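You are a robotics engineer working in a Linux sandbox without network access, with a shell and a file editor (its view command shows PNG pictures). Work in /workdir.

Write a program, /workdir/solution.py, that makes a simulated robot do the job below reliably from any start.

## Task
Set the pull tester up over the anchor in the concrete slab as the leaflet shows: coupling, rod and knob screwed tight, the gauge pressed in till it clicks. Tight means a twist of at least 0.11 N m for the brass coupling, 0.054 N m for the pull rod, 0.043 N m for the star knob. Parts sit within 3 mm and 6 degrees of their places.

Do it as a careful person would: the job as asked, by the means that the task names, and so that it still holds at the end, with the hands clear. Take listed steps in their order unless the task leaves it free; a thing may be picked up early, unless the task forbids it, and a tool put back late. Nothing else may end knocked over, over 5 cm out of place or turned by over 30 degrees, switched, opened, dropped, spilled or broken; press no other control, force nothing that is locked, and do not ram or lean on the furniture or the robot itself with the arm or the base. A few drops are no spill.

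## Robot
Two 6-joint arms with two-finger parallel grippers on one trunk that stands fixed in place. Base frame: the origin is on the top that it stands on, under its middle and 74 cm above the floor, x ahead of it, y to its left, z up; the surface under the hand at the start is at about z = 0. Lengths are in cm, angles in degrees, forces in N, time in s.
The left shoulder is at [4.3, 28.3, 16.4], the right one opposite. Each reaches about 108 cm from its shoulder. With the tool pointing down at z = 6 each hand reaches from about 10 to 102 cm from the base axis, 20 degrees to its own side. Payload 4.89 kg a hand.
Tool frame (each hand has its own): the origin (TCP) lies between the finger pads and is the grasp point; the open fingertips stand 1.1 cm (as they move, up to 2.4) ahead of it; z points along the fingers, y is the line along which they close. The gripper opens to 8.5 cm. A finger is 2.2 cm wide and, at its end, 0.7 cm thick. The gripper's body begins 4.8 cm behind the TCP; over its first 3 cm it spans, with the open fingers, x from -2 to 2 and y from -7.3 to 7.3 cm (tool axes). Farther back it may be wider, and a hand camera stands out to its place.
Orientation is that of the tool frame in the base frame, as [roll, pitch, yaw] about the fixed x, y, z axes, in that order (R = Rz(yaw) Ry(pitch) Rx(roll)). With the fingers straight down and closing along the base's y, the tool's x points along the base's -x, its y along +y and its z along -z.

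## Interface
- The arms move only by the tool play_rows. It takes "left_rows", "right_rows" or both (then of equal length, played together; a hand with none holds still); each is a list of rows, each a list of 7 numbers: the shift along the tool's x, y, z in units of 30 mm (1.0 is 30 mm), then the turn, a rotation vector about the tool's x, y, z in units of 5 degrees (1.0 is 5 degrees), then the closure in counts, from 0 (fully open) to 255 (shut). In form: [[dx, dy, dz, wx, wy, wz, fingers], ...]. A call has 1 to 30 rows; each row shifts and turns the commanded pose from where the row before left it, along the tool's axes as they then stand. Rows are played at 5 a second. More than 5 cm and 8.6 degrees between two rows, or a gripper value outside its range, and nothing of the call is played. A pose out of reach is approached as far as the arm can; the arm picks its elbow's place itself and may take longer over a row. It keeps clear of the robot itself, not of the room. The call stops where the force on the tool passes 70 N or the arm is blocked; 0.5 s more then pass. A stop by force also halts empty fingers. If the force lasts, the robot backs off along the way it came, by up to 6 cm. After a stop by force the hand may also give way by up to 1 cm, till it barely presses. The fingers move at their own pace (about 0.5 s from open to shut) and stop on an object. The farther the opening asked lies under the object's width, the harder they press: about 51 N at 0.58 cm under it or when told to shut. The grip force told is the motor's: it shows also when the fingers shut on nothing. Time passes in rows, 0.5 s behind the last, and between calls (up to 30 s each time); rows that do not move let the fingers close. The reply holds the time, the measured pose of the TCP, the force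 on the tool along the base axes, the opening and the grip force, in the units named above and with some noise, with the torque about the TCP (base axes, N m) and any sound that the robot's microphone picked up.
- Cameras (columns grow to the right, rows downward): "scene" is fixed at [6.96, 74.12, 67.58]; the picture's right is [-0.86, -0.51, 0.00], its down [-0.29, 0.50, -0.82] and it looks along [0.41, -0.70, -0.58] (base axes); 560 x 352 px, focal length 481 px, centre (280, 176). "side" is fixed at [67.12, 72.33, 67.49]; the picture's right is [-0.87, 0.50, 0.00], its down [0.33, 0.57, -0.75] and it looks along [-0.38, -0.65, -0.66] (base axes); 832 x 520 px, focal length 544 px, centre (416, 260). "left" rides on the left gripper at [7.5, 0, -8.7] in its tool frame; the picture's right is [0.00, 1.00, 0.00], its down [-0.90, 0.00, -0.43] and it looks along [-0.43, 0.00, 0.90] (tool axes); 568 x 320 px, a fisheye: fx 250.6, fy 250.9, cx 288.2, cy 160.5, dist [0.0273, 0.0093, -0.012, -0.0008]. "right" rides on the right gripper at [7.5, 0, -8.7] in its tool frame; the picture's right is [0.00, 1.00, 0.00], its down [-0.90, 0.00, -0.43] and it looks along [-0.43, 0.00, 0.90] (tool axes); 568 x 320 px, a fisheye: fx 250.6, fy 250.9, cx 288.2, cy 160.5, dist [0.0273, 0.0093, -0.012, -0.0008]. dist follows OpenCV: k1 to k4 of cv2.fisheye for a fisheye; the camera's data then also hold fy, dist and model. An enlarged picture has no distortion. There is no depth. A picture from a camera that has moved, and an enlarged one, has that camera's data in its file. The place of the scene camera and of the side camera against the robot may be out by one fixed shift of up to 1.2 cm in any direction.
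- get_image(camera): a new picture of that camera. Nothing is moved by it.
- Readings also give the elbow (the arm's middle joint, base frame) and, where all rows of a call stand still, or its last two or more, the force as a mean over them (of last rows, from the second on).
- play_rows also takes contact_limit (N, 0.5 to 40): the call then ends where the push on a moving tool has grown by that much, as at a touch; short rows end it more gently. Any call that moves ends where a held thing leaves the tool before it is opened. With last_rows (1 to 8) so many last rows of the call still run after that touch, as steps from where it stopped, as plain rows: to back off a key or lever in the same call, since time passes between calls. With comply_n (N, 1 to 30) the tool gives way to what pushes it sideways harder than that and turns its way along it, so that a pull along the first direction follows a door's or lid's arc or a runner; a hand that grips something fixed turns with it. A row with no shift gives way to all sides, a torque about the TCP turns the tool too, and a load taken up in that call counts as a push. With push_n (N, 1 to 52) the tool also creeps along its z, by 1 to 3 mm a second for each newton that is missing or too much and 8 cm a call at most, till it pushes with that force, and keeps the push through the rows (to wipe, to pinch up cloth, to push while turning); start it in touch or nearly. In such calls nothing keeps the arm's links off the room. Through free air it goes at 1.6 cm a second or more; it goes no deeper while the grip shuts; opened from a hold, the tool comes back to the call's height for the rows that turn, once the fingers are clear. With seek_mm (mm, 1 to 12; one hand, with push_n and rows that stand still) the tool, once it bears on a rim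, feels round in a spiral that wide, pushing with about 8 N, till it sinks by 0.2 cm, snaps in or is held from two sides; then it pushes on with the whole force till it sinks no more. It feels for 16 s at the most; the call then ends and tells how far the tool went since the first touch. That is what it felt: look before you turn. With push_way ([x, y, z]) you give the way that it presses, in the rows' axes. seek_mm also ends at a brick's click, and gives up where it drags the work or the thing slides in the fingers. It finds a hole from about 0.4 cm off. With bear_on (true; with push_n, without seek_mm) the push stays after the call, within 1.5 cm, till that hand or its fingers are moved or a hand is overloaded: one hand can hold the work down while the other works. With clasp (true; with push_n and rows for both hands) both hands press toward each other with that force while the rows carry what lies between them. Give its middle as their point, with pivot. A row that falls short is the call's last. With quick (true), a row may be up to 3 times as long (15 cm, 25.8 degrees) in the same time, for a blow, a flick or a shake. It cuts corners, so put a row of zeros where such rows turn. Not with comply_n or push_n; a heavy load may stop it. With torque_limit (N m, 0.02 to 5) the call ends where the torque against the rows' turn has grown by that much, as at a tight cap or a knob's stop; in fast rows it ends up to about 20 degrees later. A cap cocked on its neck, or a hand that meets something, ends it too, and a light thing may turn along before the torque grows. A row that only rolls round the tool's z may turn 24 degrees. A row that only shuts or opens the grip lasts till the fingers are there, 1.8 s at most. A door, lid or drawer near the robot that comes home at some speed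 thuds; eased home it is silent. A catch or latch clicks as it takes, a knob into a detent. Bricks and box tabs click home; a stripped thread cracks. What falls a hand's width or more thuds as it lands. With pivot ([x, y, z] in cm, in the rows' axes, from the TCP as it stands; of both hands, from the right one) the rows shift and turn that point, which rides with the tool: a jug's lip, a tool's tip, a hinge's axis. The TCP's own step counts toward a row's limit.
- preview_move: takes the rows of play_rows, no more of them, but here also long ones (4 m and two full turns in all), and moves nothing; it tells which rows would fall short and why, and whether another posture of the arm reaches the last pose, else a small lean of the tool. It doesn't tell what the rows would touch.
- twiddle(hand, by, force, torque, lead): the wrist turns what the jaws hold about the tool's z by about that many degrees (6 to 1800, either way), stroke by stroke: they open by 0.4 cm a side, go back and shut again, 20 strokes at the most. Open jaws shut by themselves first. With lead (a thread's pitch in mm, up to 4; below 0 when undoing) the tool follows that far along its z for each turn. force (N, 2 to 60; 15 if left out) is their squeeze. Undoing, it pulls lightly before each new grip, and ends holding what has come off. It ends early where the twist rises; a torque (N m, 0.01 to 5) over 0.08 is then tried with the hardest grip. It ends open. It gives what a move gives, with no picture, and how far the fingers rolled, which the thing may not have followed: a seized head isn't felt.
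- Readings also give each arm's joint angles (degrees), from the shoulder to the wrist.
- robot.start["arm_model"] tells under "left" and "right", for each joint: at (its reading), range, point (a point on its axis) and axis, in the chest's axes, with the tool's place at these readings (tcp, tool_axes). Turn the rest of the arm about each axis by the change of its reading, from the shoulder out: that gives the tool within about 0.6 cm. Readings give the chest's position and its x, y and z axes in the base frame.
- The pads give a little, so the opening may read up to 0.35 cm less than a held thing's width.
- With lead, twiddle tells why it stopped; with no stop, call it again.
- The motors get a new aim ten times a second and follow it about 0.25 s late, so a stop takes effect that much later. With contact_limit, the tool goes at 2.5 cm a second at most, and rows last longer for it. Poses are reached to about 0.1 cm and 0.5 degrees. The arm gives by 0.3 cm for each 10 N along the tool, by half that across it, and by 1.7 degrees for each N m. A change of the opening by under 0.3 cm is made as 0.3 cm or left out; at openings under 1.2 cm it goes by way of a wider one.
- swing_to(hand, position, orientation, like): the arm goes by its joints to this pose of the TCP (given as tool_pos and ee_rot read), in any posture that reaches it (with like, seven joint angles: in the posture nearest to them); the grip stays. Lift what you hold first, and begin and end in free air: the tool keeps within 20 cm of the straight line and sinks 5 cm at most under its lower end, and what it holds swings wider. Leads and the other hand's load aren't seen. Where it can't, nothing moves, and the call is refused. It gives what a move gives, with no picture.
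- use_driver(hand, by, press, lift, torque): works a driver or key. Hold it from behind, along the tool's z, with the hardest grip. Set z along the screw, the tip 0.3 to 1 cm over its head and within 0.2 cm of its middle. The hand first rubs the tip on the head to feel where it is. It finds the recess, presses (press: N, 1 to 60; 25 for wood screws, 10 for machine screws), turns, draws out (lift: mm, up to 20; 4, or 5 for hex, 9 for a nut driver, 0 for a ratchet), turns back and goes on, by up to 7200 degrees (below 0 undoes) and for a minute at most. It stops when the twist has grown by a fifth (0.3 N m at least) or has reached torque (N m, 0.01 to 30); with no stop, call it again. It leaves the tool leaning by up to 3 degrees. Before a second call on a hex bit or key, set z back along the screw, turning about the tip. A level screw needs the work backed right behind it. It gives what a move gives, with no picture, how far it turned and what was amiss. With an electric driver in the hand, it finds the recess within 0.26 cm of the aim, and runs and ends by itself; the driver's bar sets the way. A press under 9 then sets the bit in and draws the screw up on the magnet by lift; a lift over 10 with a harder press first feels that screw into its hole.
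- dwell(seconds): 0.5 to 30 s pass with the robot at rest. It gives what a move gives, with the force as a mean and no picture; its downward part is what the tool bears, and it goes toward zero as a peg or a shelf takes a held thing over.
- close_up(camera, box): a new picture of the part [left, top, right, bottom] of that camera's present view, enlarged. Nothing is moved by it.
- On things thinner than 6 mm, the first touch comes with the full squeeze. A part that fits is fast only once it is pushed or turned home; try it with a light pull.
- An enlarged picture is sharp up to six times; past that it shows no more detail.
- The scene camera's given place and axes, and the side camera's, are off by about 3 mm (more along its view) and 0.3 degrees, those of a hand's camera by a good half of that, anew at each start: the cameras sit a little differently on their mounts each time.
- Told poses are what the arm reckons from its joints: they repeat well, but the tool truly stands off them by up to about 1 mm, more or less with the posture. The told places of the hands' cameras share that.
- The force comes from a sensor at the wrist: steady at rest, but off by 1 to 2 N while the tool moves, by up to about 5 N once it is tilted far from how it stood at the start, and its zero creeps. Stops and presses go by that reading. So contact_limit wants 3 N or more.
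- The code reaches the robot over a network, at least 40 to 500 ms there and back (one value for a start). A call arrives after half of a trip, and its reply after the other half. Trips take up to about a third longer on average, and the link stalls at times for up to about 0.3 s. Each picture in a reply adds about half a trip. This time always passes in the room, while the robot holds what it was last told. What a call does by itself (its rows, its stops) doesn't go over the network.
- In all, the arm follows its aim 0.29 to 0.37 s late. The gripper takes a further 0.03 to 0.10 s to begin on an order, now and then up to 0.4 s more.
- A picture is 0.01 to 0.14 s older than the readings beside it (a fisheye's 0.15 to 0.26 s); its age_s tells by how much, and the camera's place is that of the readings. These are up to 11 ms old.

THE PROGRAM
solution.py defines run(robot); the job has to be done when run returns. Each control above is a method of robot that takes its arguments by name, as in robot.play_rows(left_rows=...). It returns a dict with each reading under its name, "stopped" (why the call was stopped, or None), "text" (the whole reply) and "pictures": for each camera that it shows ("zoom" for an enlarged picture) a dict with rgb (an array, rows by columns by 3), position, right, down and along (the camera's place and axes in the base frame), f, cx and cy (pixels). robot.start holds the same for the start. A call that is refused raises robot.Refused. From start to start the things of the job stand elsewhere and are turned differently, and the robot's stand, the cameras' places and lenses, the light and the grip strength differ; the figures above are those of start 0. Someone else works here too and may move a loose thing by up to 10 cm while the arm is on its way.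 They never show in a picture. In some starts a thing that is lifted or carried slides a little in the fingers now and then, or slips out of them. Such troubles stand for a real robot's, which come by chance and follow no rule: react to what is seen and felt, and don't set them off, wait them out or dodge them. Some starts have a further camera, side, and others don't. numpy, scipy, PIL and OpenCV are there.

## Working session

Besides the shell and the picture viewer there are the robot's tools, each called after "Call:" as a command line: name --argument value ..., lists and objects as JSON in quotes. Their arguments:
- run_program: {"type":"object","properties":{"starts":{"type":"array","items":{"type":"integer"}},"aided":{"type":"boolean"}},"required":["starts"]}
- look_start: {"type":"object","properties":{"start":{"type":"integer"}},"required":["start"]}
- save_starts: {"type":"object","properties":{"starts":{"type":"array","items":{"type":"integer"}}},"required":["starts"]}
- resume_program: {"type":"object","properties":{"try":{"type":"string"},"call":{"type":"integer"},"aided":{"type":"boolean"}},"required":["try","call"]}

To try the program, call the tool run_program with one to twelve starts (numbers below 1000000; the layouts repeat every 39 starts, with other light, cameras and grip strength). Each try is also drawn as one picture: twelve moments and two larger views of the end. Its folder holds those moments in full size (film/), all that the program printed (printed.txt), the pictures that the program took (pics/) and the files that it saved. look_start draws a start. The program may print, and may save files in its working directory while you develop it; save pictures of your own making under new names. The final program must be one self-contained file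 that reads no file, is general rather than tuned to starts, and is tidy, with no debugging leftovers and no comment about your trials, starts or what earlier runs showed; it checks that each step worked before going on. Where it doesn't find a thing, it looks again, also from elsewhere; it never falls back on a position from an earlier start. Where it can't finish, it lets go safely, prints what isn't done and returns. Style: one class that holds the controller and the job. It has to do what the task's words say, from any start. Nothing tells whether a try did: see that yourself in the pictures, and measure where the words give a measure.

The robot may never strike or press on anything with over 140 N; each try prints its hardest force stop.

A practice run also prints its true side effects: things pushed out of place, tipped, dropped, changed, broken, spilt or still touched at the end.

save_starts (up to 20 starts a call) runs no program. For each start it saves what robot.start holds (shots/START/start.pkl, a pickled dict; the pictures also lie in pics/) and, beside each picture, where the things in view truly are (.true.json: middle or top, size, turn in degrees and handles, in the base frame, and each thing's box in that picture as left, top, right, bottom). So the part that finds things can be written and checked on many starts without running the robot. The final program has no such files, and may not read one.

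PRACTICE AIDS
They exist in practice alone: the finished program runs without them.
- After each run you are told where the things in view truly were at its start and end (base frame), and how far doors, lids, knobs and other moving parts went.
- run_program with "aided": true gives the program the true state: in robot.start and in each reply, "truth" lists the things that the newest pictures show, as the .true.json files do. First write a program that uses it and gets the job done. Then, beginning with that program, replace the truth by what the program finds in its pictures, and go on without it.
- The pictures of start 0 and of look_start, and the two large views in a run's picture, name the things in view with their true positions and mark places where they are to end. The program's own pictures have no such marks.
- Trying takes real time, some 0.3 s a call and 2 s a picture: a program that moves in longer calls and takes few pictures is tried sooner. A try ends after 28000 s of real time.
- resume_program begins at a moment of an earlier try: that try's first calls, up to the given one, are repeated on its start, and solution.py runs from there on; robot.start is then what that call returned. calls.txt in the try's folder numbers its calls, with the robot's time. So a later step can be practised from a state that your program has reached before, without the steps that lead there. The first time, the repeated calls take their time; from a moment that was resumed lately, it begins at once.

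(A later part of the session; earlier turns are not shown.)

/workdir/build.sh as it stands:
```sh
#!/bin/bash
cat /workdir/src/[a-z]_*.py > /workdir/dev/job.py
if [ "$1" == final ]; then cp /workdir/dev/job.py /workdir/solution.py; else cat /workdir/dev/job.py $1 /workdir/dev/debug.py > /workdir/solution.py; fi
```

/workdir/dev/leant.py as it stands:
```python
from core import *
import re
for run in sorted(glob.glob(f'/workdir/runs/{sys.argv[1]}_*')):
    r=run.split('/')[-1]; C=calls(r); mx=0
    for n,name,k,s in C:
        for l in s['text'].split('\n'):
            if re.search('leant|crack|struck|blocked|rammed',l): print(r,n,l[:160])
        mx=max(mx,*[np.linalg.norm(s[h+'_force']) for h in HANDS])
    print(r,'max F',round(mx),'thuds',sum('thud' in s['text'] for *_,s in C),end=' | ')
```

```bash
cd /workdir && for s in 59 98 101 103 104 106; do python dev/leant.py 039_start$s | tail -4 | cut -c1-200; done; grep -h "candidates leg\|examine leg.*False" runs/039_start{59,98,101,103}/log.txt | cut -c1-130; cat src/p_handling.py
```

```text
 candidates leg_holder  <24.34 37.65 0.00 t0 y-11>0.56  
 candidates leg  <43.21 17.88 0.00 t0 y-134>0.52  
 candidates leg  <36.27 21.85 0.90 t90 y-65>0.52  
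 candidates leg  <12.14 16.39 0.00 t0 y48>0.43  
 candidates leg_holder  <24.34 37.94 0.00 t0 y-10>0.50  
 candidates leg  <36.34 22.00 0.95 t91 y-64>0.54  
 candidates leg  <43.23 17.98 0.00 t0 y-140>0.51  
 candidates leg  <12.16 16.53 0.00 t0 y-69>0.39  
 candidates leg_holder  <33.82 32.82 0.00 t0 y-2>0.50  
 candidates leg  <46.69 18.82 0.00 t0 y-69>0.38  
 candidates leg  <46.17 12.14 0.00 t0 y42>0.38  
 candidates leg  <31.37 47.37 0.00 t0 y-96>0.33  
 candidates leg_holder  <32.57 33.34 0.00 t0 y-7>0.50  
 candidates leg  <18.02 24.79 0.00 t0 y79>0.36  
 candidates leg  <41.52 13.75 0.00 t0 y-59>0.35  
 candidates leg  <37.47 46.52 0.00 t0 y-49>0.32  

    # ------------------------------------------------------------------------------------ handling

    def confirm(self, thing, hand):
        """One picture from where the hand is; if it shows the thing about where it is thought to be, how far off."""
        view, world = self.snap(hand, middle_of(thing), thing.shape.radius + 2), self.world([thing])
        pose = fit(thing.shape, thing.pose, [view], world, freedom=FLAT[:, :3 if thing.shape.period else 2])
        merit, shown = agreement(thing.shape, pose, [view], world)
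        return pose if merit > SEEN and shown > 0.3 else None

    def pick(self, thing, plan):
        hand, tool = plan.hand, thing.pose @ plan.grasp
        self.aim = hand, tool
        self.travel(hand, tool @ shift(0, 0, -plan.stand), [tool, shift(plan.lift) @ tool])
        seen = self.confirm(thing, hand)
        if seen is None or length(seen[:3, 3] - thing.pose[:3, 3]) > 0.35:
            raise RuntimeError(f'the {name_of(thing)} is no longer where it was')
        thing.pose = seen
        self.take(hand, thing, plan)
        start = self.tool(hand)
        if (self.glide(hand, shift(unit(plan.lift) * 2.5) @ start, 0.5, still=0, contact_limit=15)
                or self.glide(hand, shift(plan.lift) @ start, 2, contact_limit=25)):
            if self.holds(hand):
                self.glide(hand, start, 0.5, contact_limit=8)
                self.let_go(hand)
            raise RuntimeError(f'the {name_of(thing)} did not come up')

    def take(self, hand, thing, plan):
        """Goes in and shuts the fingers on the thing; a thin one is taken with the fingertips on what it lies on."""
        tool = thing.pose @ plan.grasp
        self.set_fingers(hand, plan.width + plan.spare)
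        if not self.glide(hand, tool @ shift(0, 0, -3.5), 1.0, still=0, contact_limit=6):
            self.glide(hand, tool, 0.4, contact_limit=5)
        if length(self.tool(hand)[:3, 3] - tool[:3, 3]) > 0.3:
            raise RuntimeError(f'the fingers met something on their way to the {name_of(thing)}')
        deeper = tool @ shift(0, 0, 0.4)
        if thing.shape.height < 0.5 and self.hand_gaps(deeper[None], self.hand_points(hand), [thing])[0] < 0:
            self.set_fingers(hand, plan.width + 0.5)
            self.glide(hand, deeper, 0.08, contact_limit=3)
        if not -0.75 < self.set_fingers(hand, 0) - plan.width < 0.35:
            self.set_fingers(hand, max(plan.width, self.width(hand)) + plan.spare)
            raise RuntimeError(f'the fingers missed the {name_of(thing)}')
        grip = inverse(self.tool(hand)) @ thing.pose
        centre, axis = carry(grip, thing.shape.middle[2] * Z), grip[:3, 2]
        squared = unit(axis * (Y if abs(axis[1]) > 0.7 else 1 - Y))
        thing.grip = shift(-centre[1] * Y) @ about(centre, aligned(axis, squared)) @ grip
        thing.width, thing.fast, thing.deliveries, self.load[hand] = self.width(hand), False, 0, thing

    def holds(self, hand):
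        return self.width(hand) > 0.5

    def check_grip(self, hand):
        """Sees how the held thing sits between the fingers, where it may have slid or turned; says whether it could."""
        thing, tool = self.load[hand], self.tool(hand)
        if not self.holds(hand):
            raise RuntimeError(f'the {name_of(thing)} slipped out of the fingers')
        shape, expected, world = thing.shape, tool @ thing.grip, self.world()
        same_width, thing.width = abs(self.width(hand) - thing.width) < 0.3, self.width(hand)
        views = [self.snap(hand, carry(expected, shape.middle), shape.radius + 1.5)]
        pinch = carry(tool, (0, 0, fingertip(thing.width) - 0.8))
        axes = [tool[:3, 1]] + [expected[:3, 2]] * bool(shape.period and abs(thing.grip[1, 2]) < 0.7)
        freedom = np.column_stack([np.eye(6, 3), *(np.hstack([0, 0, 0, axis]) for axis in axes)])

        def settled(start, play):
            """A fit that keeps near the expected pose, by so much along and about the tool's axes."""
            def prior(pose, centre):
                back = step_of(shift(-centre) @ expected @ inverse(pose) @ shift(centre))
                rows = np.kron(np.eye(2), tool[:3, :3].T) * 0.009 / np.array(play)[:, None]
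                return rows, rows @ back
            pose = fit(shape, start, views, world, freedom=freedom, prior=prior)
            return pose, agreement(shape, pose, views, world)[0]

        pose, merit = settled(expected, (0.15, 0.06, 0.06, 0.03, 0.03, 0.03))
        slips = [(0, 0)] if same_width and merit > SURE else itertools.product(SLIDES, SWINGS)
        starts = [shift(0, 0, -slide) @ about(pinch, turn(tool[:3, 1], swing)) @ expected for slide, swing in slips]
        slid, better = max((settled(start, (1, 0.06, 1, 0.3, 0.3, 0.3)) for start in starts), key=lambda pair: pair[1])
        if max(merit, better) > 0.35:
            thing.grip = inverse(tool) @ (slid if better > merit + 0.07 else pose)
        return max(merit, better) > 0.35

    def put(self, hand, place):
        """Takes the held thing over the place and lowers it till it sits there; says whether there was a way."""
        thing = self.load[hand]
        if abs(self.width(hand) - thing.width) > 0.3:
            self.check_grip(hand)
        way = self.placing(hand, thing, thing.grip, thing.width, place)
        if way is None:
            return False

        def over(height):
            return shift(0, 0, height) @ way.pose @ inverse(thing.grip)

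        self.aim = hand, over(0)
        self.travel(hand, over(way.rise), [over(0)])
        if not place.entry:
            self.check_grip(hand)
            if not self.glide(hand, over(2.0), 0.6, still=0, contact_limit=6):
                self.glide(hand, over(-0.35), 0.25, contact_limit=5)
            return True
        for height in (1.8, 1.0):
            if not self.check_grip(hand):
                raise RuntimeError(f'the {name_of(thing)} can not be made out in the fingers')
            if self.glide(hand, over(place.entry + height), 1.0, contact_limit=6):
                raise RuntimeError(f'the {name_of(thing)} met something over its place')
        self.glide(hand, over(place.entry + 0.4), 0.3, still=3, contact_limit=6)
        thing.weight = self.force(hand)[2]
        self.seat(hand, over(0)[2, 3], place.slack)
        return True

    def seat(self, hand, level, slack):
        """Lowers the tool to that level; where what it holds bears on a rim before, feels round for the way in."""
        for attempt in range(3):
            if attempt:
                self.push(hand, 10, seek_mm=2 + attempt)
            tool = self.tool(hand)
            self.glide(hand, shift(0, 0, level - 0.35 - tool[2, 3]) @ tool, 0.25, contact_limit=5)
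            if not self.holds(hand):
                break
            if self.tool(hand)[2, 3] < level + slack:
                return
        raise RuntimeError(f'the {name_of(self.load[hand])} did not go into its place')

    def let_go(self, hand, spare=SLIGHT):
        thing, self.load[hand] = self.load[hand], None
        thing.pose = self.tool(hand) @ thing.grip
        self.set_fingers(hand, thing.width + spare)

    def withdraw(self, hand):
        """Takes the hand into the open, back along its fingers or straight up, and opens it if it is empty."""
        tool, thing = self.tool(hand), self.load[hand]
        if self.clearance(hand, self.joints(hand), alone=True)[0] < 1:
            paths = [receding(tool, way, STEPS_OUT[2:]) for way in ([Z] if thing else [-tool[:3, 2], Z])]
            points = self.hand_points(hand)
            path = max(paths, key=lambda path: min(self.hand_gaps(path, points).min(), 0.1))
            path = path[np.logical_and.accumulate(~np.isnan(solve(hand, path)).any(1))]
            if len(path):
                points = points if thing else np.vstack([points, hand_skin(round(10 * OPEN))])
                end = path[np.argmax(self.hand_gaps(path, points, horizon=ROOMY + 1))]
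                self.glide(hand, path[0], 0.5, still=0)
                self.glide(hand, end, 1.0, contact_limit=15)
        if not thing and self.closure[hand]:
            self.set_fingers(hand, OPEN + 1)

    def drag_out(self, thing):
        """Sets the shut fingertips on a part that no grasp fits, and draws it toward the open."""
        plan = self.plan_drag(thing)
        if plan is None:
            raise RuntimeError(f'no hand gets at the {name_of(thing)}')
        hand, self.aim = plan.hand, (plan.hand, plan.tool)
        self.travel(hand, plan.tool @ shift(0, 0, -plan.stand), [plan.tool])
        self.set_fingers(hand, 0)
        self.glide(hand, plan.tool @ shift(0, 0, 0.5), 0.3, contact_limit=4)
        if length(self.tool(hand)[:3, 3] - plan.tool[:3, 3]) > 0.6:
            raise RuntimeError(f'the fingers met something on their way to the {name_of(thing)}')
        self.glide(hand, plan.drag @ self.tool(hand), 0.3, push_n=5, push_way=(-self.tool(hand)[2, :3]).tolist())
        thing.pose = plan.drag @ thing.pose
        self.failures.append(self.aim)
        self.withdraw(hand)

    def recover(self):
        """Sorts out what the hands still hold, and takes them into the open."""
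        for hand in HANDS:
            thing = self.load[hand]
            if thing:
                self.play(hand, [], 3)
                if not self.holds(hand):
                    thing.pose, thing.last, self.load[hand] = None, self.tool(hand)[:3, 3], None
            self.withdraw(hand)

    # ----------------------------------------------------------------------------------- fastening

    def start_thread(self, hand):
        """Gives the held part its first turn without letting go, and tries with a light pull that it has caught."""
        start, thing = self.tool(hand), self.load[hand]
        foot = (start @ thing.grip)[:3, 3]
        self.play(hand, [shift(0, 0, -PITCH * angle / 360) @ about(foot, turn(Z, -angle)) @ start
                         for angle in np.linspace(0, FIRST_TURN, 21)[1:]], 3)
        turned, pressing = self.tool(hand), self.force(hand)[2]
        self.glide(hand, shift(0, 0, 0.03 * max(pressing - thing.weight, 0) + 0.2) @ turned, 0.1, still=4)
        pull = thing.weight - self.force(hand)[2]
        if pull < 2.5:
            raise RuntimeError(f'the {name_of(thing)}\'s thread did not catch')
        self.glide(hand, shift(0, 0, -0.03 * pull) @ self.tool(hand), 0.1)

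    def tighten(self, hand, thing, seat):
        """Screws the part that stands between the open fingers down till the twist rises."""
        tool = self.tool(hand)
        centred = shift((seat.poses[0] - tool)[:2, 3], 0) @ about(tool[:3, 3], aligned(tool[:3, 2], -Z)) @ tool
        self.glide(hand, centred, 0.3)
        for _ in range(5):
            self.state = self.robot.twiddle(hand=hand, by=1800, force=20, torque=TWISTS[thing.kind], lead=10 * PITCH)
            self.closure[hand] = closure_for(self.width(hand))
            if self.state['stopped']:
                break
        thing.pose, thing.fast = seat.poses[0], 'twist' in (self.state['stopped'] or '')
        if not thing.fast:
            raise RuntimeError(f'the {name_of(thing)} did not come tight')

    def press_home(self, hand, forces):
        """Pushes down ever harder till the click is heard; says whether it was."""
        for force in forces:
            self.push(hand, force)
            if clicked(self.state):
                return True
        return False

    def come_over(self, thing, width, level):
        """Brings a hand straight down on the part, its fingers round that width and their tips at that level."""
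        grip = inverse(shift(0, 0, level + fingertip(width)) @ DOWN)
        for hand in (self.active, OTHER[self.active]):
            way = self.placing(hand, thing, grip, width, place_of(shift(thing.pose[:3, 3]) @ SPINS))
            if way:
                tool = way.pose @ inverse(grip)
                self.travel(hand, shift(0, 0, way.rise) @ tool, [tool])
                self.set_fingers(hand, width and width + SLIGHT)
                if self.glide(hand, tool, 0.5, contact_limit=6) and width:
                    raise RuntimeError(f'the fingers met something on their way to the {name_of(thing)}')
                return hand
        raise RuntimeError(f'no hand gets at the {name_of(thing)}')

    def fasten(self, thing, seat):
        """Screws a part that sits loose in its seat tight, or presses it home."""
        if seat.twist:
            width, low, _, _ = thing.shape.holds[-1]
            hand = self.come_over(thing, width, low + 0.3)
            self.tighten(hand, thing, seat)
        else:
            hand = self.come_over(thing, 0, thing.shape.height + 0.3)
            thing.fast = self.press_home(hand, (12, 22, 32, 42, 52))
        self.withdraw(hand)

    def true_up(self, gauge):
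        """Says whether the gauge stands where the leaflet shows it; if not, turns the cell back by it."""
        cell, centre = self.part('cell'), self.slab.pose[:3, 3]
        error = wrapped(bearing_of(self.seat_of(cell).poses[0, :3, 0]) - bearing_of(gauge.pose[:3, 3] - centre))
        if abs(error) < 1.8:
            return True
        back, (width, low, _, _) = about(centre, turn(Z, error)), gauge.shape.holds[0]
        hand = self.come_over(gauge, width, low + 0.3)
        self.set_fingers(hand, width - 0.2)
        self.glide(hand, back @ self.tool(hand), 0.1, contact_limit=12)
        self.set_fingers(hand, width + SLIGHT)
        cell.pose, gauge.pose = back @ cell.pose, back @ gauge.pose
        self.withdraw(hand)
        return False

    # ------------------------------------------------------------------------------------- the job

    def seat_of(self, thing):
        """The place that the leaflet gives the part."""
        height, entry, slack = SEATS[thing.kind]
        pose, turns = self.slab.pose @ shift(0, 0, height), SPINS
        if thing.kind == 'leg':
            legs = [id(other) for other in self.things if other.kind == 'leg']
            pose = pose @ shift(SOCKET_CIRCLE * heading(120 * legs.index(id(thing))))
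        elif thing.kind == 'gauge':
            pose = shift(carry(self.part('cell').pose, PORT * X) * (1, 1, 0) + height * Z)
        elif thing.kind == 'cell':
            turns = spins(-90)
        elif thing.kind == 'bridge':
            turns = spins(0, 120, 240)
        return place_of(pose @ turns, entry=entry, slack=slack, above=0.35 * (thing.kind in REVERSIBLE),
                        twist=FIRST_TURN * (thing.kind in TWISTS))

    def part(self, kind):
        return next(thing for thing in self.things if thing.kind == kind)

    def height_in(self, thing, seat):
        """How far the thing stands over its seat, if it is in line with it."""
        off = thing.pose[:3, 3] - seat.poses[0, :3, 3]
        askew = thing.shape.period > 60 and min(between(thing.pose[:3, 0], pose[:3, 0]) for pose in seat.poses) > 4.5
        return np.inf if length(off[:2]) > 0.28 or tilt_of(thing.pose) > 6 or askew else off[2]

    def set_down(self, hand):
        thing = self.load[hand]
        for tilt in (thing.shape.side,) if thing.kind == 'rod' else (0, thing.shape.side, 180):
            if self.put(hand, self.free_place(thing, tilt)):
                self.let_go(hand)
                return self.withdraw(hand)
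        raise RuntimeError(f'there is no place to set the {name_of(thing)} down')

    def deliver(self, hand, place, seat):
        """Takes the held part to the place, and makes it fast if that is its seat."""
        thing = self.load[hand]
        thing.deliveries += 1
        if thing.deliveries > 3 or not self.put(hand, place):
            return self.set_down(hand)
        if place is seat and seat.twist:
            self.start_thread(hand)
            self.let_go(hand, 0.9)
            self.tighten(hand, thing, seat)
        elif place is seat and thing.kind == 'gauge':
            thing.fast = self.press_home(hand, (10, 17, 24, 31))
            self.let_go(hand)
        else:
            self.let_go(hand)
        if place is seat:
            thing.pose = min(seat.poses, key=lambda pose: between(pose[:3, 0], thing.pose[:3, 0]))
        else:
            self.failures.append(self.aim)
        return self.withdraw(hand)

    def advance(self, thing, seat):
        """Brings the part one step nearer to sitting in its seat; says whether it does so already."""
        for hand in HANDS:
            if self.load[hand]:
                self.deliver(hand, seat, seat)
                return False
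        if thing.pose is None and length((thing.last - seat.poses[0, :3, 3])[:2]) < 2.5:
            thing.pose = seat.poses[0]
        self.find(thing)
        height = self.height_in(thing, seat)
        if (seat.twist or thing.kind == 'gauge') and height < seat.slack and not (thing.fast and height < 0.25):
            self.fasten(thing, seat)
        elif height < 0.25:
            return thing.kind != 'gauge' or self.true_up(thing)
        else:
            plan = self.plan_for(thing, seat)
            if plan:
                self.pick(thing, plan)
                self.deliver(plan.hand, plan.place, seat)
            else:
                self.drag_out(thing)
        return False

    def install(self, thing):
        if thing.kind == 'gauge':
            self.find(self.part('cell'))
        troubles, self.failures = [], []
        for _ in range(20):
            try:
                self.aim = None
                if self.advance(thing, self.seat_of(thing)):
                    return
            except (RuntimeError, self.robot.Refused) as trouble:
                troubles.append(str(trouble))
                self.failures += [self.aim] if self.aim else []
                self.recover()
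                if troubles.count(str(trouble)) > (1 if 'not found' in str(trouble) else 6):
                    raise
                print(f'Trying again: {trouble}.')
        raise RuntimeError(f'the {name_of(thing)} could not be fitted')

    def stand_down(self, hand):
        """Sets down what the hand still holds, if need be right where it is, and takes the hand clear."""
        try:
            if self.load[hand]:
                self.set_down(hand)
        except (RuntimeError, self.robot.Refused):
            if self.load[hand]:
                self.glide(hand, shift(0, 0, -self.tool(hand)[2, 3]) @ self.tool(hand), 0.5, contact_limit=5)
                self.let_go(hand)
        self.withdraw(hand)

    def run(self):
        steps = [thing for kind in SEATS for thing in self.things if thing.kind == kind]
        try:
            self.survey()
            while steps:
                self.install(steps[0])
                del steps[0]
            print('The pull tester is set up.')
        except Exception as trouble:
            print(f'Stopped: {trouble}. Not fitted: {", ".join(map(name_of, steps))}.')
            for hand in HANDS:
                self.stand_down(hand)


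def run(robot):
    PullTesterJob(robot).run()
```

```bash
cd /workdir && cat src/a_geometry.py | head -50; cat src/m_motion.py
```

```text
"""Sets the pull tester up over the anchor, in the leaflet's order.

Lengths are in cm, angles in degrees, forces in N. A pose is a 4 x 4 matrix. The parts are found by
fitting models of them to the edges in the hand cameras' pictures; the same models keep the arms clear.
"""
import functools
import heapq
import itertools
import math
from types import SimpleNamespace as Record

import cv2
import numpy as np
from scipy.sparse.csgraph import dijkstra
from scipy.spatial.transform import Rotation

# ---------------------------------------------------------------------------------------- geometry

X, Y, Z = np.eye(3)


def dot(a, b):
    return np.sum(a * b, -1)


def length(v):
    return np.sqrt(dot(v, v))


def unit(v):
    v = np.asarray(v, float)
    return v / np.maximum(length(v), 1e-12)[..., None]


def heading(degrees):
    return np.array([math.cos(math.radians(degrees)), math.sin(math.radians(degrees)), 0.0])


def bearing_of(v):
    return math.degrees(math.atan2(v[1], v[0]))


def between(a, b):
    return math.degrees(math.acos(np.clip(unit(a) @ unit(b), -1, 1)))


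def wrapped(degrees, period=360):
    return (degrees + period / 2) % period - period / 2




# --------------------------------------------------------------------------------------------- job

# Joint angles at which an idle arm is out of the way.
PARKS = np.array([(swing, lift, elbow, lift + elbow, 90, 0) for swing in (0, 30, -25, 60, 90)
                  for lift, elbow in ((-20, 70), (-5, 45), (3, 23))], float)
ROOMY = 2.0                                          # the gap that a travelling arm keeps
OVER_ALL, OVER_PARTS, OVER_TABLE = 29.0, 12.0, 8.0   # heights that clear what is not yet known
SURE, SEEN = 0.62, 0.45                              # shares of a model's edges that a picture has to show
PATIENCE = 12000                                     # the effort that a search for a grasp may take
SPARES, SLIGHT = (1.3, 0.8), 0.9                     # how much wider the fingers are to take and to let go
SLIDES, SWINGS = (0, 0.5, 1.1, 1.8, 2.5, 3.2), (0, 9, -9, 20, -20, 35, -35)
STEPS_OUT = np.array([0, 0.25, 0.8, 1.5, 2.5, 3.7, 5, 6.5, 8, 10, 12, 14, 16, 18, 20])

# Where the rod holder has places for parts; which parts fit either way up; which have few edges to know them by.
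BERTHS = dict(rod=shift(ROD_HOLE, 1.8), washer=shift(PEG, 2.3))
REVERSIBLE = ('bearing', 'washer')
PLAIN = (*REVERSIBLE, 'coupling', 'leg')

# In the leaflet's order: each part's height in its seat, and how far over that it first meets it and may come to rest.
SEATS = dict(coupling=(6.8, 1.1, 0.95), rod=(9.2, 1.1, 1.6), leg=(7.0, 1.45, 0.4), bridge=(12.45, 7.4, 0.3),
             cell=(14.62, 5.25, 0.4), bearing=(17.42, 2.45, 0.7), washer=(18.52, 1.35, 0.7), knob=(18.85, 1.1, 1.5),
             gauge=(15.8, 1.3, 1.0))
# The twist (N m) that the threaded parts get, about twice the least that is asked for.
TWISTS = dict(coupling=0.22, rod=0.12, knob=0.1)
PITCH, FIRST_TURN = 0.175, 150


def place_of(poses, costs=0.0, entry=0.0, slack=0.6, above=0.0, twist=0):
    """Where a thing may be put: it is let go at most above over one of the poses, or screwed on by the twist first."""
    return Record(poses=poses, costs=costs, entry=entry, slack=slack, above=above, twist=twist)


def closure_for(width):
    return int(np.clip(round(255 * (1 - (width - 0.05) / OPEN)), 0, 255))


def clicked(reply):
    return any(sound in line for line in reply['text'].splitlines() if 'heard' in line for sound in ('snap', 'click'))


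def middle_of(thing):
    return carry(thing.pose, thing.shape.middle)


def name_of(thing):
    return thing.kind.replace('_', ' ')


class PullTesterJob:
    """Moves the arms, keeps track of where the things are, and fits the parts one after the other."""

    def __init__(self, robot):
        self.robot, self.state = robot, robot.start
        self.shapes = build_models()
        self.random = np.random.default_rng(0)
        self.things = [Record(kind=kind, shape=self.shapes[kind], pose=None, last=None, fast=False, deliveries=0)
                       for kind in (*BASES, 'leaflet', *PARTS)]
        self.slab, self.rod_holder = self.things[:2]
        self.offset = dict.fromkeys(HANDS, np.zeros(3))
        self.closure = dict.fromkeys(HANDS, 0)
        self.load = dict.fromkeys(HANDS)
        self.mount = dict.fromkeys(HANDS, np.eye(4))
        self.trail = {hand: [self.joints(hand)] for hand in HANDS}
        self.active = 'right'
        self.aim, self.failures = None, []
        far, right = table_corner([robot.start['pictures'][hand] for hand in HANDS])
        self.room, self.floor = np.array([[-28.0, right - 0.5, 0.0], [far + 0.5, 75.0, 130.0]]), OVER_ALL
        self.parks = {hand: PARKS[self.clearance(hand, PARKS, alone=True) > 1.5] for hand in HANDS}

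    # ------------------------------------------------------------------------------------ readings

    def tool(self, hand):
        axes = Rotation.from_euler('xyz', self.state[hand + '_ee_rot'], degrees=True).as_matrix()
        return frame(axes, self.state[hand + '_tool_pos'] + self.offset[hand])

    def joints(self, hand):
        return np.delete(np.array(self.state[hand + '_joint angles'], float), 2)

    def width(self, hand):
        return float(np.clip(self.state[hand + '_width'], 0, OPEN))

    def force(self, hand):
        return np.array(self.state.get(hand + '_mean force', self.state[hand + '_force']), float)

    # ----------------------------------------------------------------------------------- clearance

    def known(self, without=()):
        apart = [id(thing) for thing in (*without, *self.load.values())]
        return [thing for thing in self.things if id(thing) not in apart and thing.pose is not None]

    def bodies(self, without=()):
        return [placed(thing.shape.solids, thing.pose) for thing in self.known(without)]

    def world(self, without=()):
        return joined([NOTHING, *self.bodies(without)])

    def arm_bodies(self, hand, joints=None):
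        joints = self.joints(hand) if joints is None else joints
        tool, load = forward(hand, joints)[0][0], self.load[hand]
        return [link_solids(hand, joints), placed(pack(hand_solids(self.width(hand))), tool)] + (
            [placed(load.shape.solids, tool @ load.grip)] if load else [])

    def hand_points(self, hand):
        points, load = hand_skin(round(10 * self.width(hand))), self.load[hand]
        return np.vstack([points, carry(load.grip, load.shape.hull)]) if load else points

    def corner(self):
        """The table's far right corner."""
        return np.array([self.room[1, 0], self.room[0, 1], 0.0])

    def room_gaps(self, points, radii=0.0):
        walls = (np.minimum(points - self.room[0], self.room[1] - points).min(-1) - radii).min(1)
        return np.minimum(walls, gaps([placed(FURNITURE, shift(self.corner()))], points, radii, 16.0))

    def hand_gaps(self, tools, points, without=(), horizon=3.0):
        points = spread(tools, points)
        return np.min([gaps(self.bodies(without) + FIXTURES, points, 0.0, horizon), self.room_gaps(points),
                       points[..., 2].min(1) - self.floor], 0)

    def link_gaps(self, hand, joints, width=OPEN):
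        """The arm's gap to the things, the room and the robot's own body, beyond the least that it needs."""
        tools, links = forward(hand, joints)
        balls, radii = link_balls(links)
        around = np.minimum(gaps(self.bodies(), balls[:, 3:], radii[3:], 6.5) - 3,
                            self.room_gaps(balls[:, 3:], radii[3:]) - 1)
        fixtures = [solids for index, solids in enumerate(FIXTURES) if index != HANDS.index(hand)]
        grip = spread(tools, hand_corners(round(10 * width)))
        own = length(grip[:, :, None] - balls[:, None, :27]) - radii[:27] - np.repeat([1.8, 3.1], [4, 23])
        folded = length(balls[:, 27:, None] - balls[:, None, :13]) - radii[27:, None] - radii[:13]
        body = np.min([gaps(fixtures, balls[:, 3:], radii[3:], 4.0) - 2.5, gaps(FIXTURES[:2], grip) - 1.7,
                       own.min((1, 2)), folded.min((1, 2)) - 2], 0)
        return np.minimum(around, 4 * body)

    def arms_gaps(self, hand, joints, other=None):
        """What this arm keeps from the other, beyond the least it needs."""
        tools, links = forward(hand, joints)
        bodies = self.arm_bodies(OTHER[hand], other)
        return np.minimum(gaps(bodies, *link_balls(links), 12.0),
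                          gaps(bodies, spread(tools, self.hand_points(hand)[::4]), 0.0, 12.0)) - 2.5

    def can_be_given_room(self, hand, joints):
        return any(self.arms_gaps(hand, joints, park).min() > 1.5 for park in self.parks[OTHER[hand]])

    def clearance(self, hand, joints, alone=False):
        tools = forward(hand, joints)[0]
        least = np.minimum(self.link_gaps(hand, joints), self.hand_gaps(tools, self.hand_points(hand)))
        return least if alone else np.minimum(least, self.arms_gaps(hand, joints))

    # -------------------------------------------------------------------------------------- motion

    def play(self, hand, poses, still=2, **options):
        """Plays a row to each pose and then the still rows; returns why it stopped early, if it did."""
        poses, rows = [self.tool(hand), *poses], []
        for before, after in zip(poses, poses[1:]):
            step = step_of(inverse(before) @ after)
            rows.append([*(step[:3] / 3).tolist(), *(np.degrees(step[3:]) / 5).tolist(), self.closure[hand]])
        rows += [[0] * 6 + [self.closure[hand]]] * still
        for first in range(0, len(rows), 30):
            self.state = self.robot.play_rows(**{hand + '_rows': rows[first:first + 30]}, **options)
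            if self.state['stopped']:
                return self.state['stopped']
        return None

    def glide(self, hand, pose, step=3.0, **options):
        return self.play(hand, line(self.tool(hand), pose, step), **options)

    def push(self, hand, force, **options):
        """Pushes straight down, allowing for the arm giving twice as much along the tool as across it."""
        self.play(hand, [], 5, push_n=force, push_way=unit(-self.tool(hand)[2, :3] * (1, 1, 2)).tolist(), **options)

    def set_fingers(self, hand, width):
        self.closure[hand] = closure_for(width)
        self.play(hand, [], 2)
        return self.width(hand)

    def route(self, hand, goal):
        """Postures that lead clear of everything to the goal, picked from earlier and random ones; None if none do."""
        start = self.joints(hand)
        ends = forward(hand, [start, goal])[0]
        margins = np.minimum(self.clearance(hand, [start, goal]), ROOMY) - 0.2

        def free(rows):
            away = length(forward(hand, rows)[0][:, None, :3, 3] - ends[:, :3, 3])
            return self.clearance(hand, rows) >= np.minimum((margins + 0.1 * away).min(1), ROOMY - 0.2)

        def clear(a, b):
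            rows = np.linspace(a, b, 2 * len(sweep(hand, [a, b])) + 1)
            return all(free(rows[first::4]).all() for first in (2, 0, 1, 3) if first < len(rows))

        if clear(start, goal):
            return [start, goal]
        shifts = [rise * Z + aside * self.random.normal(size=3)
                  for aside in (0, 3, 5, 7) for rise in (5, 10, 16, 22, 29)]
        detours = (self.random.uniform(0.2, 1, (90, 1))
                   * self.random.normal((0, -12, -12, -12, 0, 0), (30, 20, 30, 25, 10, 25), (90, 6)))
        vias = np.vstack([solve(hand, [shift(by) @ ends for by in shifts]), np.linspace(start, goal, 90) + detours,
                          self.trail[hand][-14:], self.parks[hand], [start[0], *goal[1:]], [goal[0], *start[1:]]])
        vias = vias[np.all((vias >= LIMITS[0]) & (vias <= LIMITS[1]), 1)]
        nodes = np.vstack([start, goal, vias[free(vias)]])
        places = forward(hand, nodes)[0][:, :3, 3]
        swings, heights = np.abs(nodes[:, None] - nodes).max(2), places[:, None, 2] + places[:, 2]
        costs = (length(places[:, None] - places) + swings / 5) * (1 + heights / 100) + (swings / 30) ** 2 + 2
        passed = set()
        for _ in range(400):
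            onward, path = dijkstra(costs, indices=1, return_predecessors=True)[1], [0]
            while path[-1] != 1:
                path.append(onward[path[-1]])
                if path[-1] < 0:
                    return None
            for a, b in zip(path, path[1:]):
                if (a, b) not in passed and not clear(nodes[a], nodes[b]):
                    costs[a, b] = costs[b, a] = np.inf
                    break
                passed.add((a, b))
            else:
                return list(nodes[path])
        return None

    def follow(self, hand, rows):
        tools = forward(hand, rows)[0]
        stopped = self.play(hand, tools)
        miss = step_of(inverse(tools[-1]) @ self.tool(hand))
        if self.load[hand] and not self.holds(hand):
            raise RuntimeError(f'the {name_of(self.load[hand])} slipped out of the fingers')
        if stopped or length(miss[:3]) > 0.6 or length(miss[3:]) > 0.04:
            raise RuntimeError(f'the {hand} arm did not get where it was sent')

    def go(self, hand, goal):
        """Takes the arm to these joint angles if there is a free way, and says whether there was."""
        corners = self.route(hand, goal) if self.clearance(hand, goal)[0] > 0 else None
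        if corners:
            self.trail[hand] += corners[1:]
            self.follow(hand, sweep(hand, corners))
        return bool(corners)

    def make_way(self, hand, needed, sights):
        """Parks the other arm where it leaves room for the needed joint angles and hides none of the sights."""
        other, eye = OTHER[hand], (forward(hand, needed[-1])[0][0] @ CAMERA)[:3, 3]

        def room(park):
            hiding = hidden(link_solids(other, park), sights, eye, -2).any()
            return min(self.arms_gaps(hand, needed, park).min(), 9) - 4 * hiding

        now = room(self.joints(other))
        if now < 7:
            parks = [park for park in self.parks[other] if self.clearance(other, park)[0] > 1 and room(park) > now + 1]
            any(self.go(other, park) for park in sorted(parks, key=room, reverse=True)[:3])

    def travel(self, hand, pose, then=(), sights=np.zeros((0, 3)), insist=True):
        """Takes the tool to the pose; then names further poses that the other arm must leave room for."""
        goal, further = solve(hand, pose)[0], solve(hand, then)
        if np.isnan(goal).any() or np.isnan(further).any():
            raise RuntimeError(f'a place is out of the {hand} arm\'s reach')
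        for untangle in (False, True)[:1 + insist]:
            for arm in (hand, OTHER[hand], hand) * untangle:
                any(self.go(arm, park) for park in self.parks[arm][:2])
            self.make_way(hand, np.vstack([np.linspace(self.joints(hand), goal, 6), further]), sights)
            if self.arms_gaps(hand, np.vstack([goal, further])).min() > 0 and self.go(hand, goal):
                self.active = hand
                return
        raise RuntimeError(f'the {hand} arm has no free way')

    # ------------------------------------------------------------------------------------- looking

    def blockers(self, hand):
        """The robot's solids that may stand in the view of this hand's camera."""
        return joined([placed(pack(finger_solids(self.width(hand) - 0.1)), self.tool(hand)), *FIXTURES,
                       chosen(link_solids(hand, self.joints(hand)), slice(4)), *self.arm_bodies(OTHER[hand])])

    def snap(self, hand, point, radius):
        """An enlarged picture, by this hand's camera, of what lies within the radius of the point."""
        lens = self.robot.start['pictures'][hand]
        local = carry(inverse(self.tool(hand) @ CAMERA), point)
        middle = lens_pixels(lens, local)
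        half = np.clip(lens['f'] * math.atan2(radius, length(local)), 47, 150)
        middle = np.clip(middle, half, np.array(lens['rgb'].shape[1::-1]) - half)
        box = np.round(np.hstack([middle - half, middle + half])).astype(int).tolist()
        picture = self.robot.close_up(camera=hand, box=box)['pictures']['zoom']
        view = make_view(picture, self.tool(hand) @ CAMERA @ self.mount[hand], self.blockers(hand))
        view.hand = hand
        return view

    def behold(self, point, radius, away, slant, hands=HANDS, unlike=(), facing=None, thing=None):
        """A picture of the point from about that far away and that slant, and not from where the unlike ones are."""
        rays = np.array([Z] + [unit(Z + math.tan(math.radians(ring)) * heading(angle))
                               for ring in (9, 18, 27, 36, 46) for angle in range(0, 360, 30)])
        eyes = np.vstack([point + rays * away * scale for scale in (1, 1.35)])
        costs = np.repeat([0, 2.0], len(rays)) + np.tile(np.abs(np.degrees(np.arccos(rays[:, 2])) - slant) / 9, 2)
        for view in unlike:
            costs += 12 * np.maximum(0.65 - length(unit(eyes - point) - unit(view.pose[:3, 3] - point)), 0)
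        marks = carry(thing.pose, thing.shape.hull[::len(thing.shape.hull) // 16 + 1]) if thing else point[None]
        world = joined(self.bodies([thing]) + FIXTURES)
        world = world if thing else chosen(world, distances(world, marks)[:, 0] > 0.8)
        costs += 7 * np.array([hidden(world, marks, eye).mean() for eye in eyes])
        facings = np.tile([heading(angle) for angle in range(0, 360, 30)], (len(eyes), 1))
        eyes, costs = np.repeat(eyes, 12, 0), np.repeat(costs, 12)
        tools = gaze(eyes, point, facings)
        costs += 3 * (1 + tools[:, 2, 2]) + (0 if facing is None else 8 * (1 - facings @ facing))
        options = []
        for hand in hands:
            joints = solve(hand, tools)
            effort = costs + np.abs(joints - self.joints(hand)).max(1) / 70 + 1.5 * (hand != self.active)
            options += [(effort[i], hand, i, joints[i]) for i in np.nonzero(~np.isnan(effort))[0]]
        failures = dict.fromkeys(hands, 0)
        for _, hand, index, joints in sorted(options, key=lambda option: option[:3]):
            if (failures[hand] == 3 or self.clearance(hand, joints, alone=True)[0] < ROOMY
                    or hidden(chosen(link_solids(hand, joints), slice(4)), point[None], eyes[index], -1.5)[0]
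                    or not self.can_be_given_room(hand, joints)):
                continue
            try:
                self.travel(hand, tools[index], sights=point[None], insist=failures[hand] == 2)
                return self.snap(hand, point, radius)
            except RuntimeError:
                failures[hand] += 1
        return None
```

```bash
cd /workdir && ./build.sh final && python dev/lint.py -v; python -m py_compile solution.py && cp solution.py dev/final_v2.py; grep -n "open(\|pickle\|truth\|debug" solution.py; grep -c "^class " solution.py
```

```text
unused method __init__
unused def run
2071 lines; long: 0
1
```

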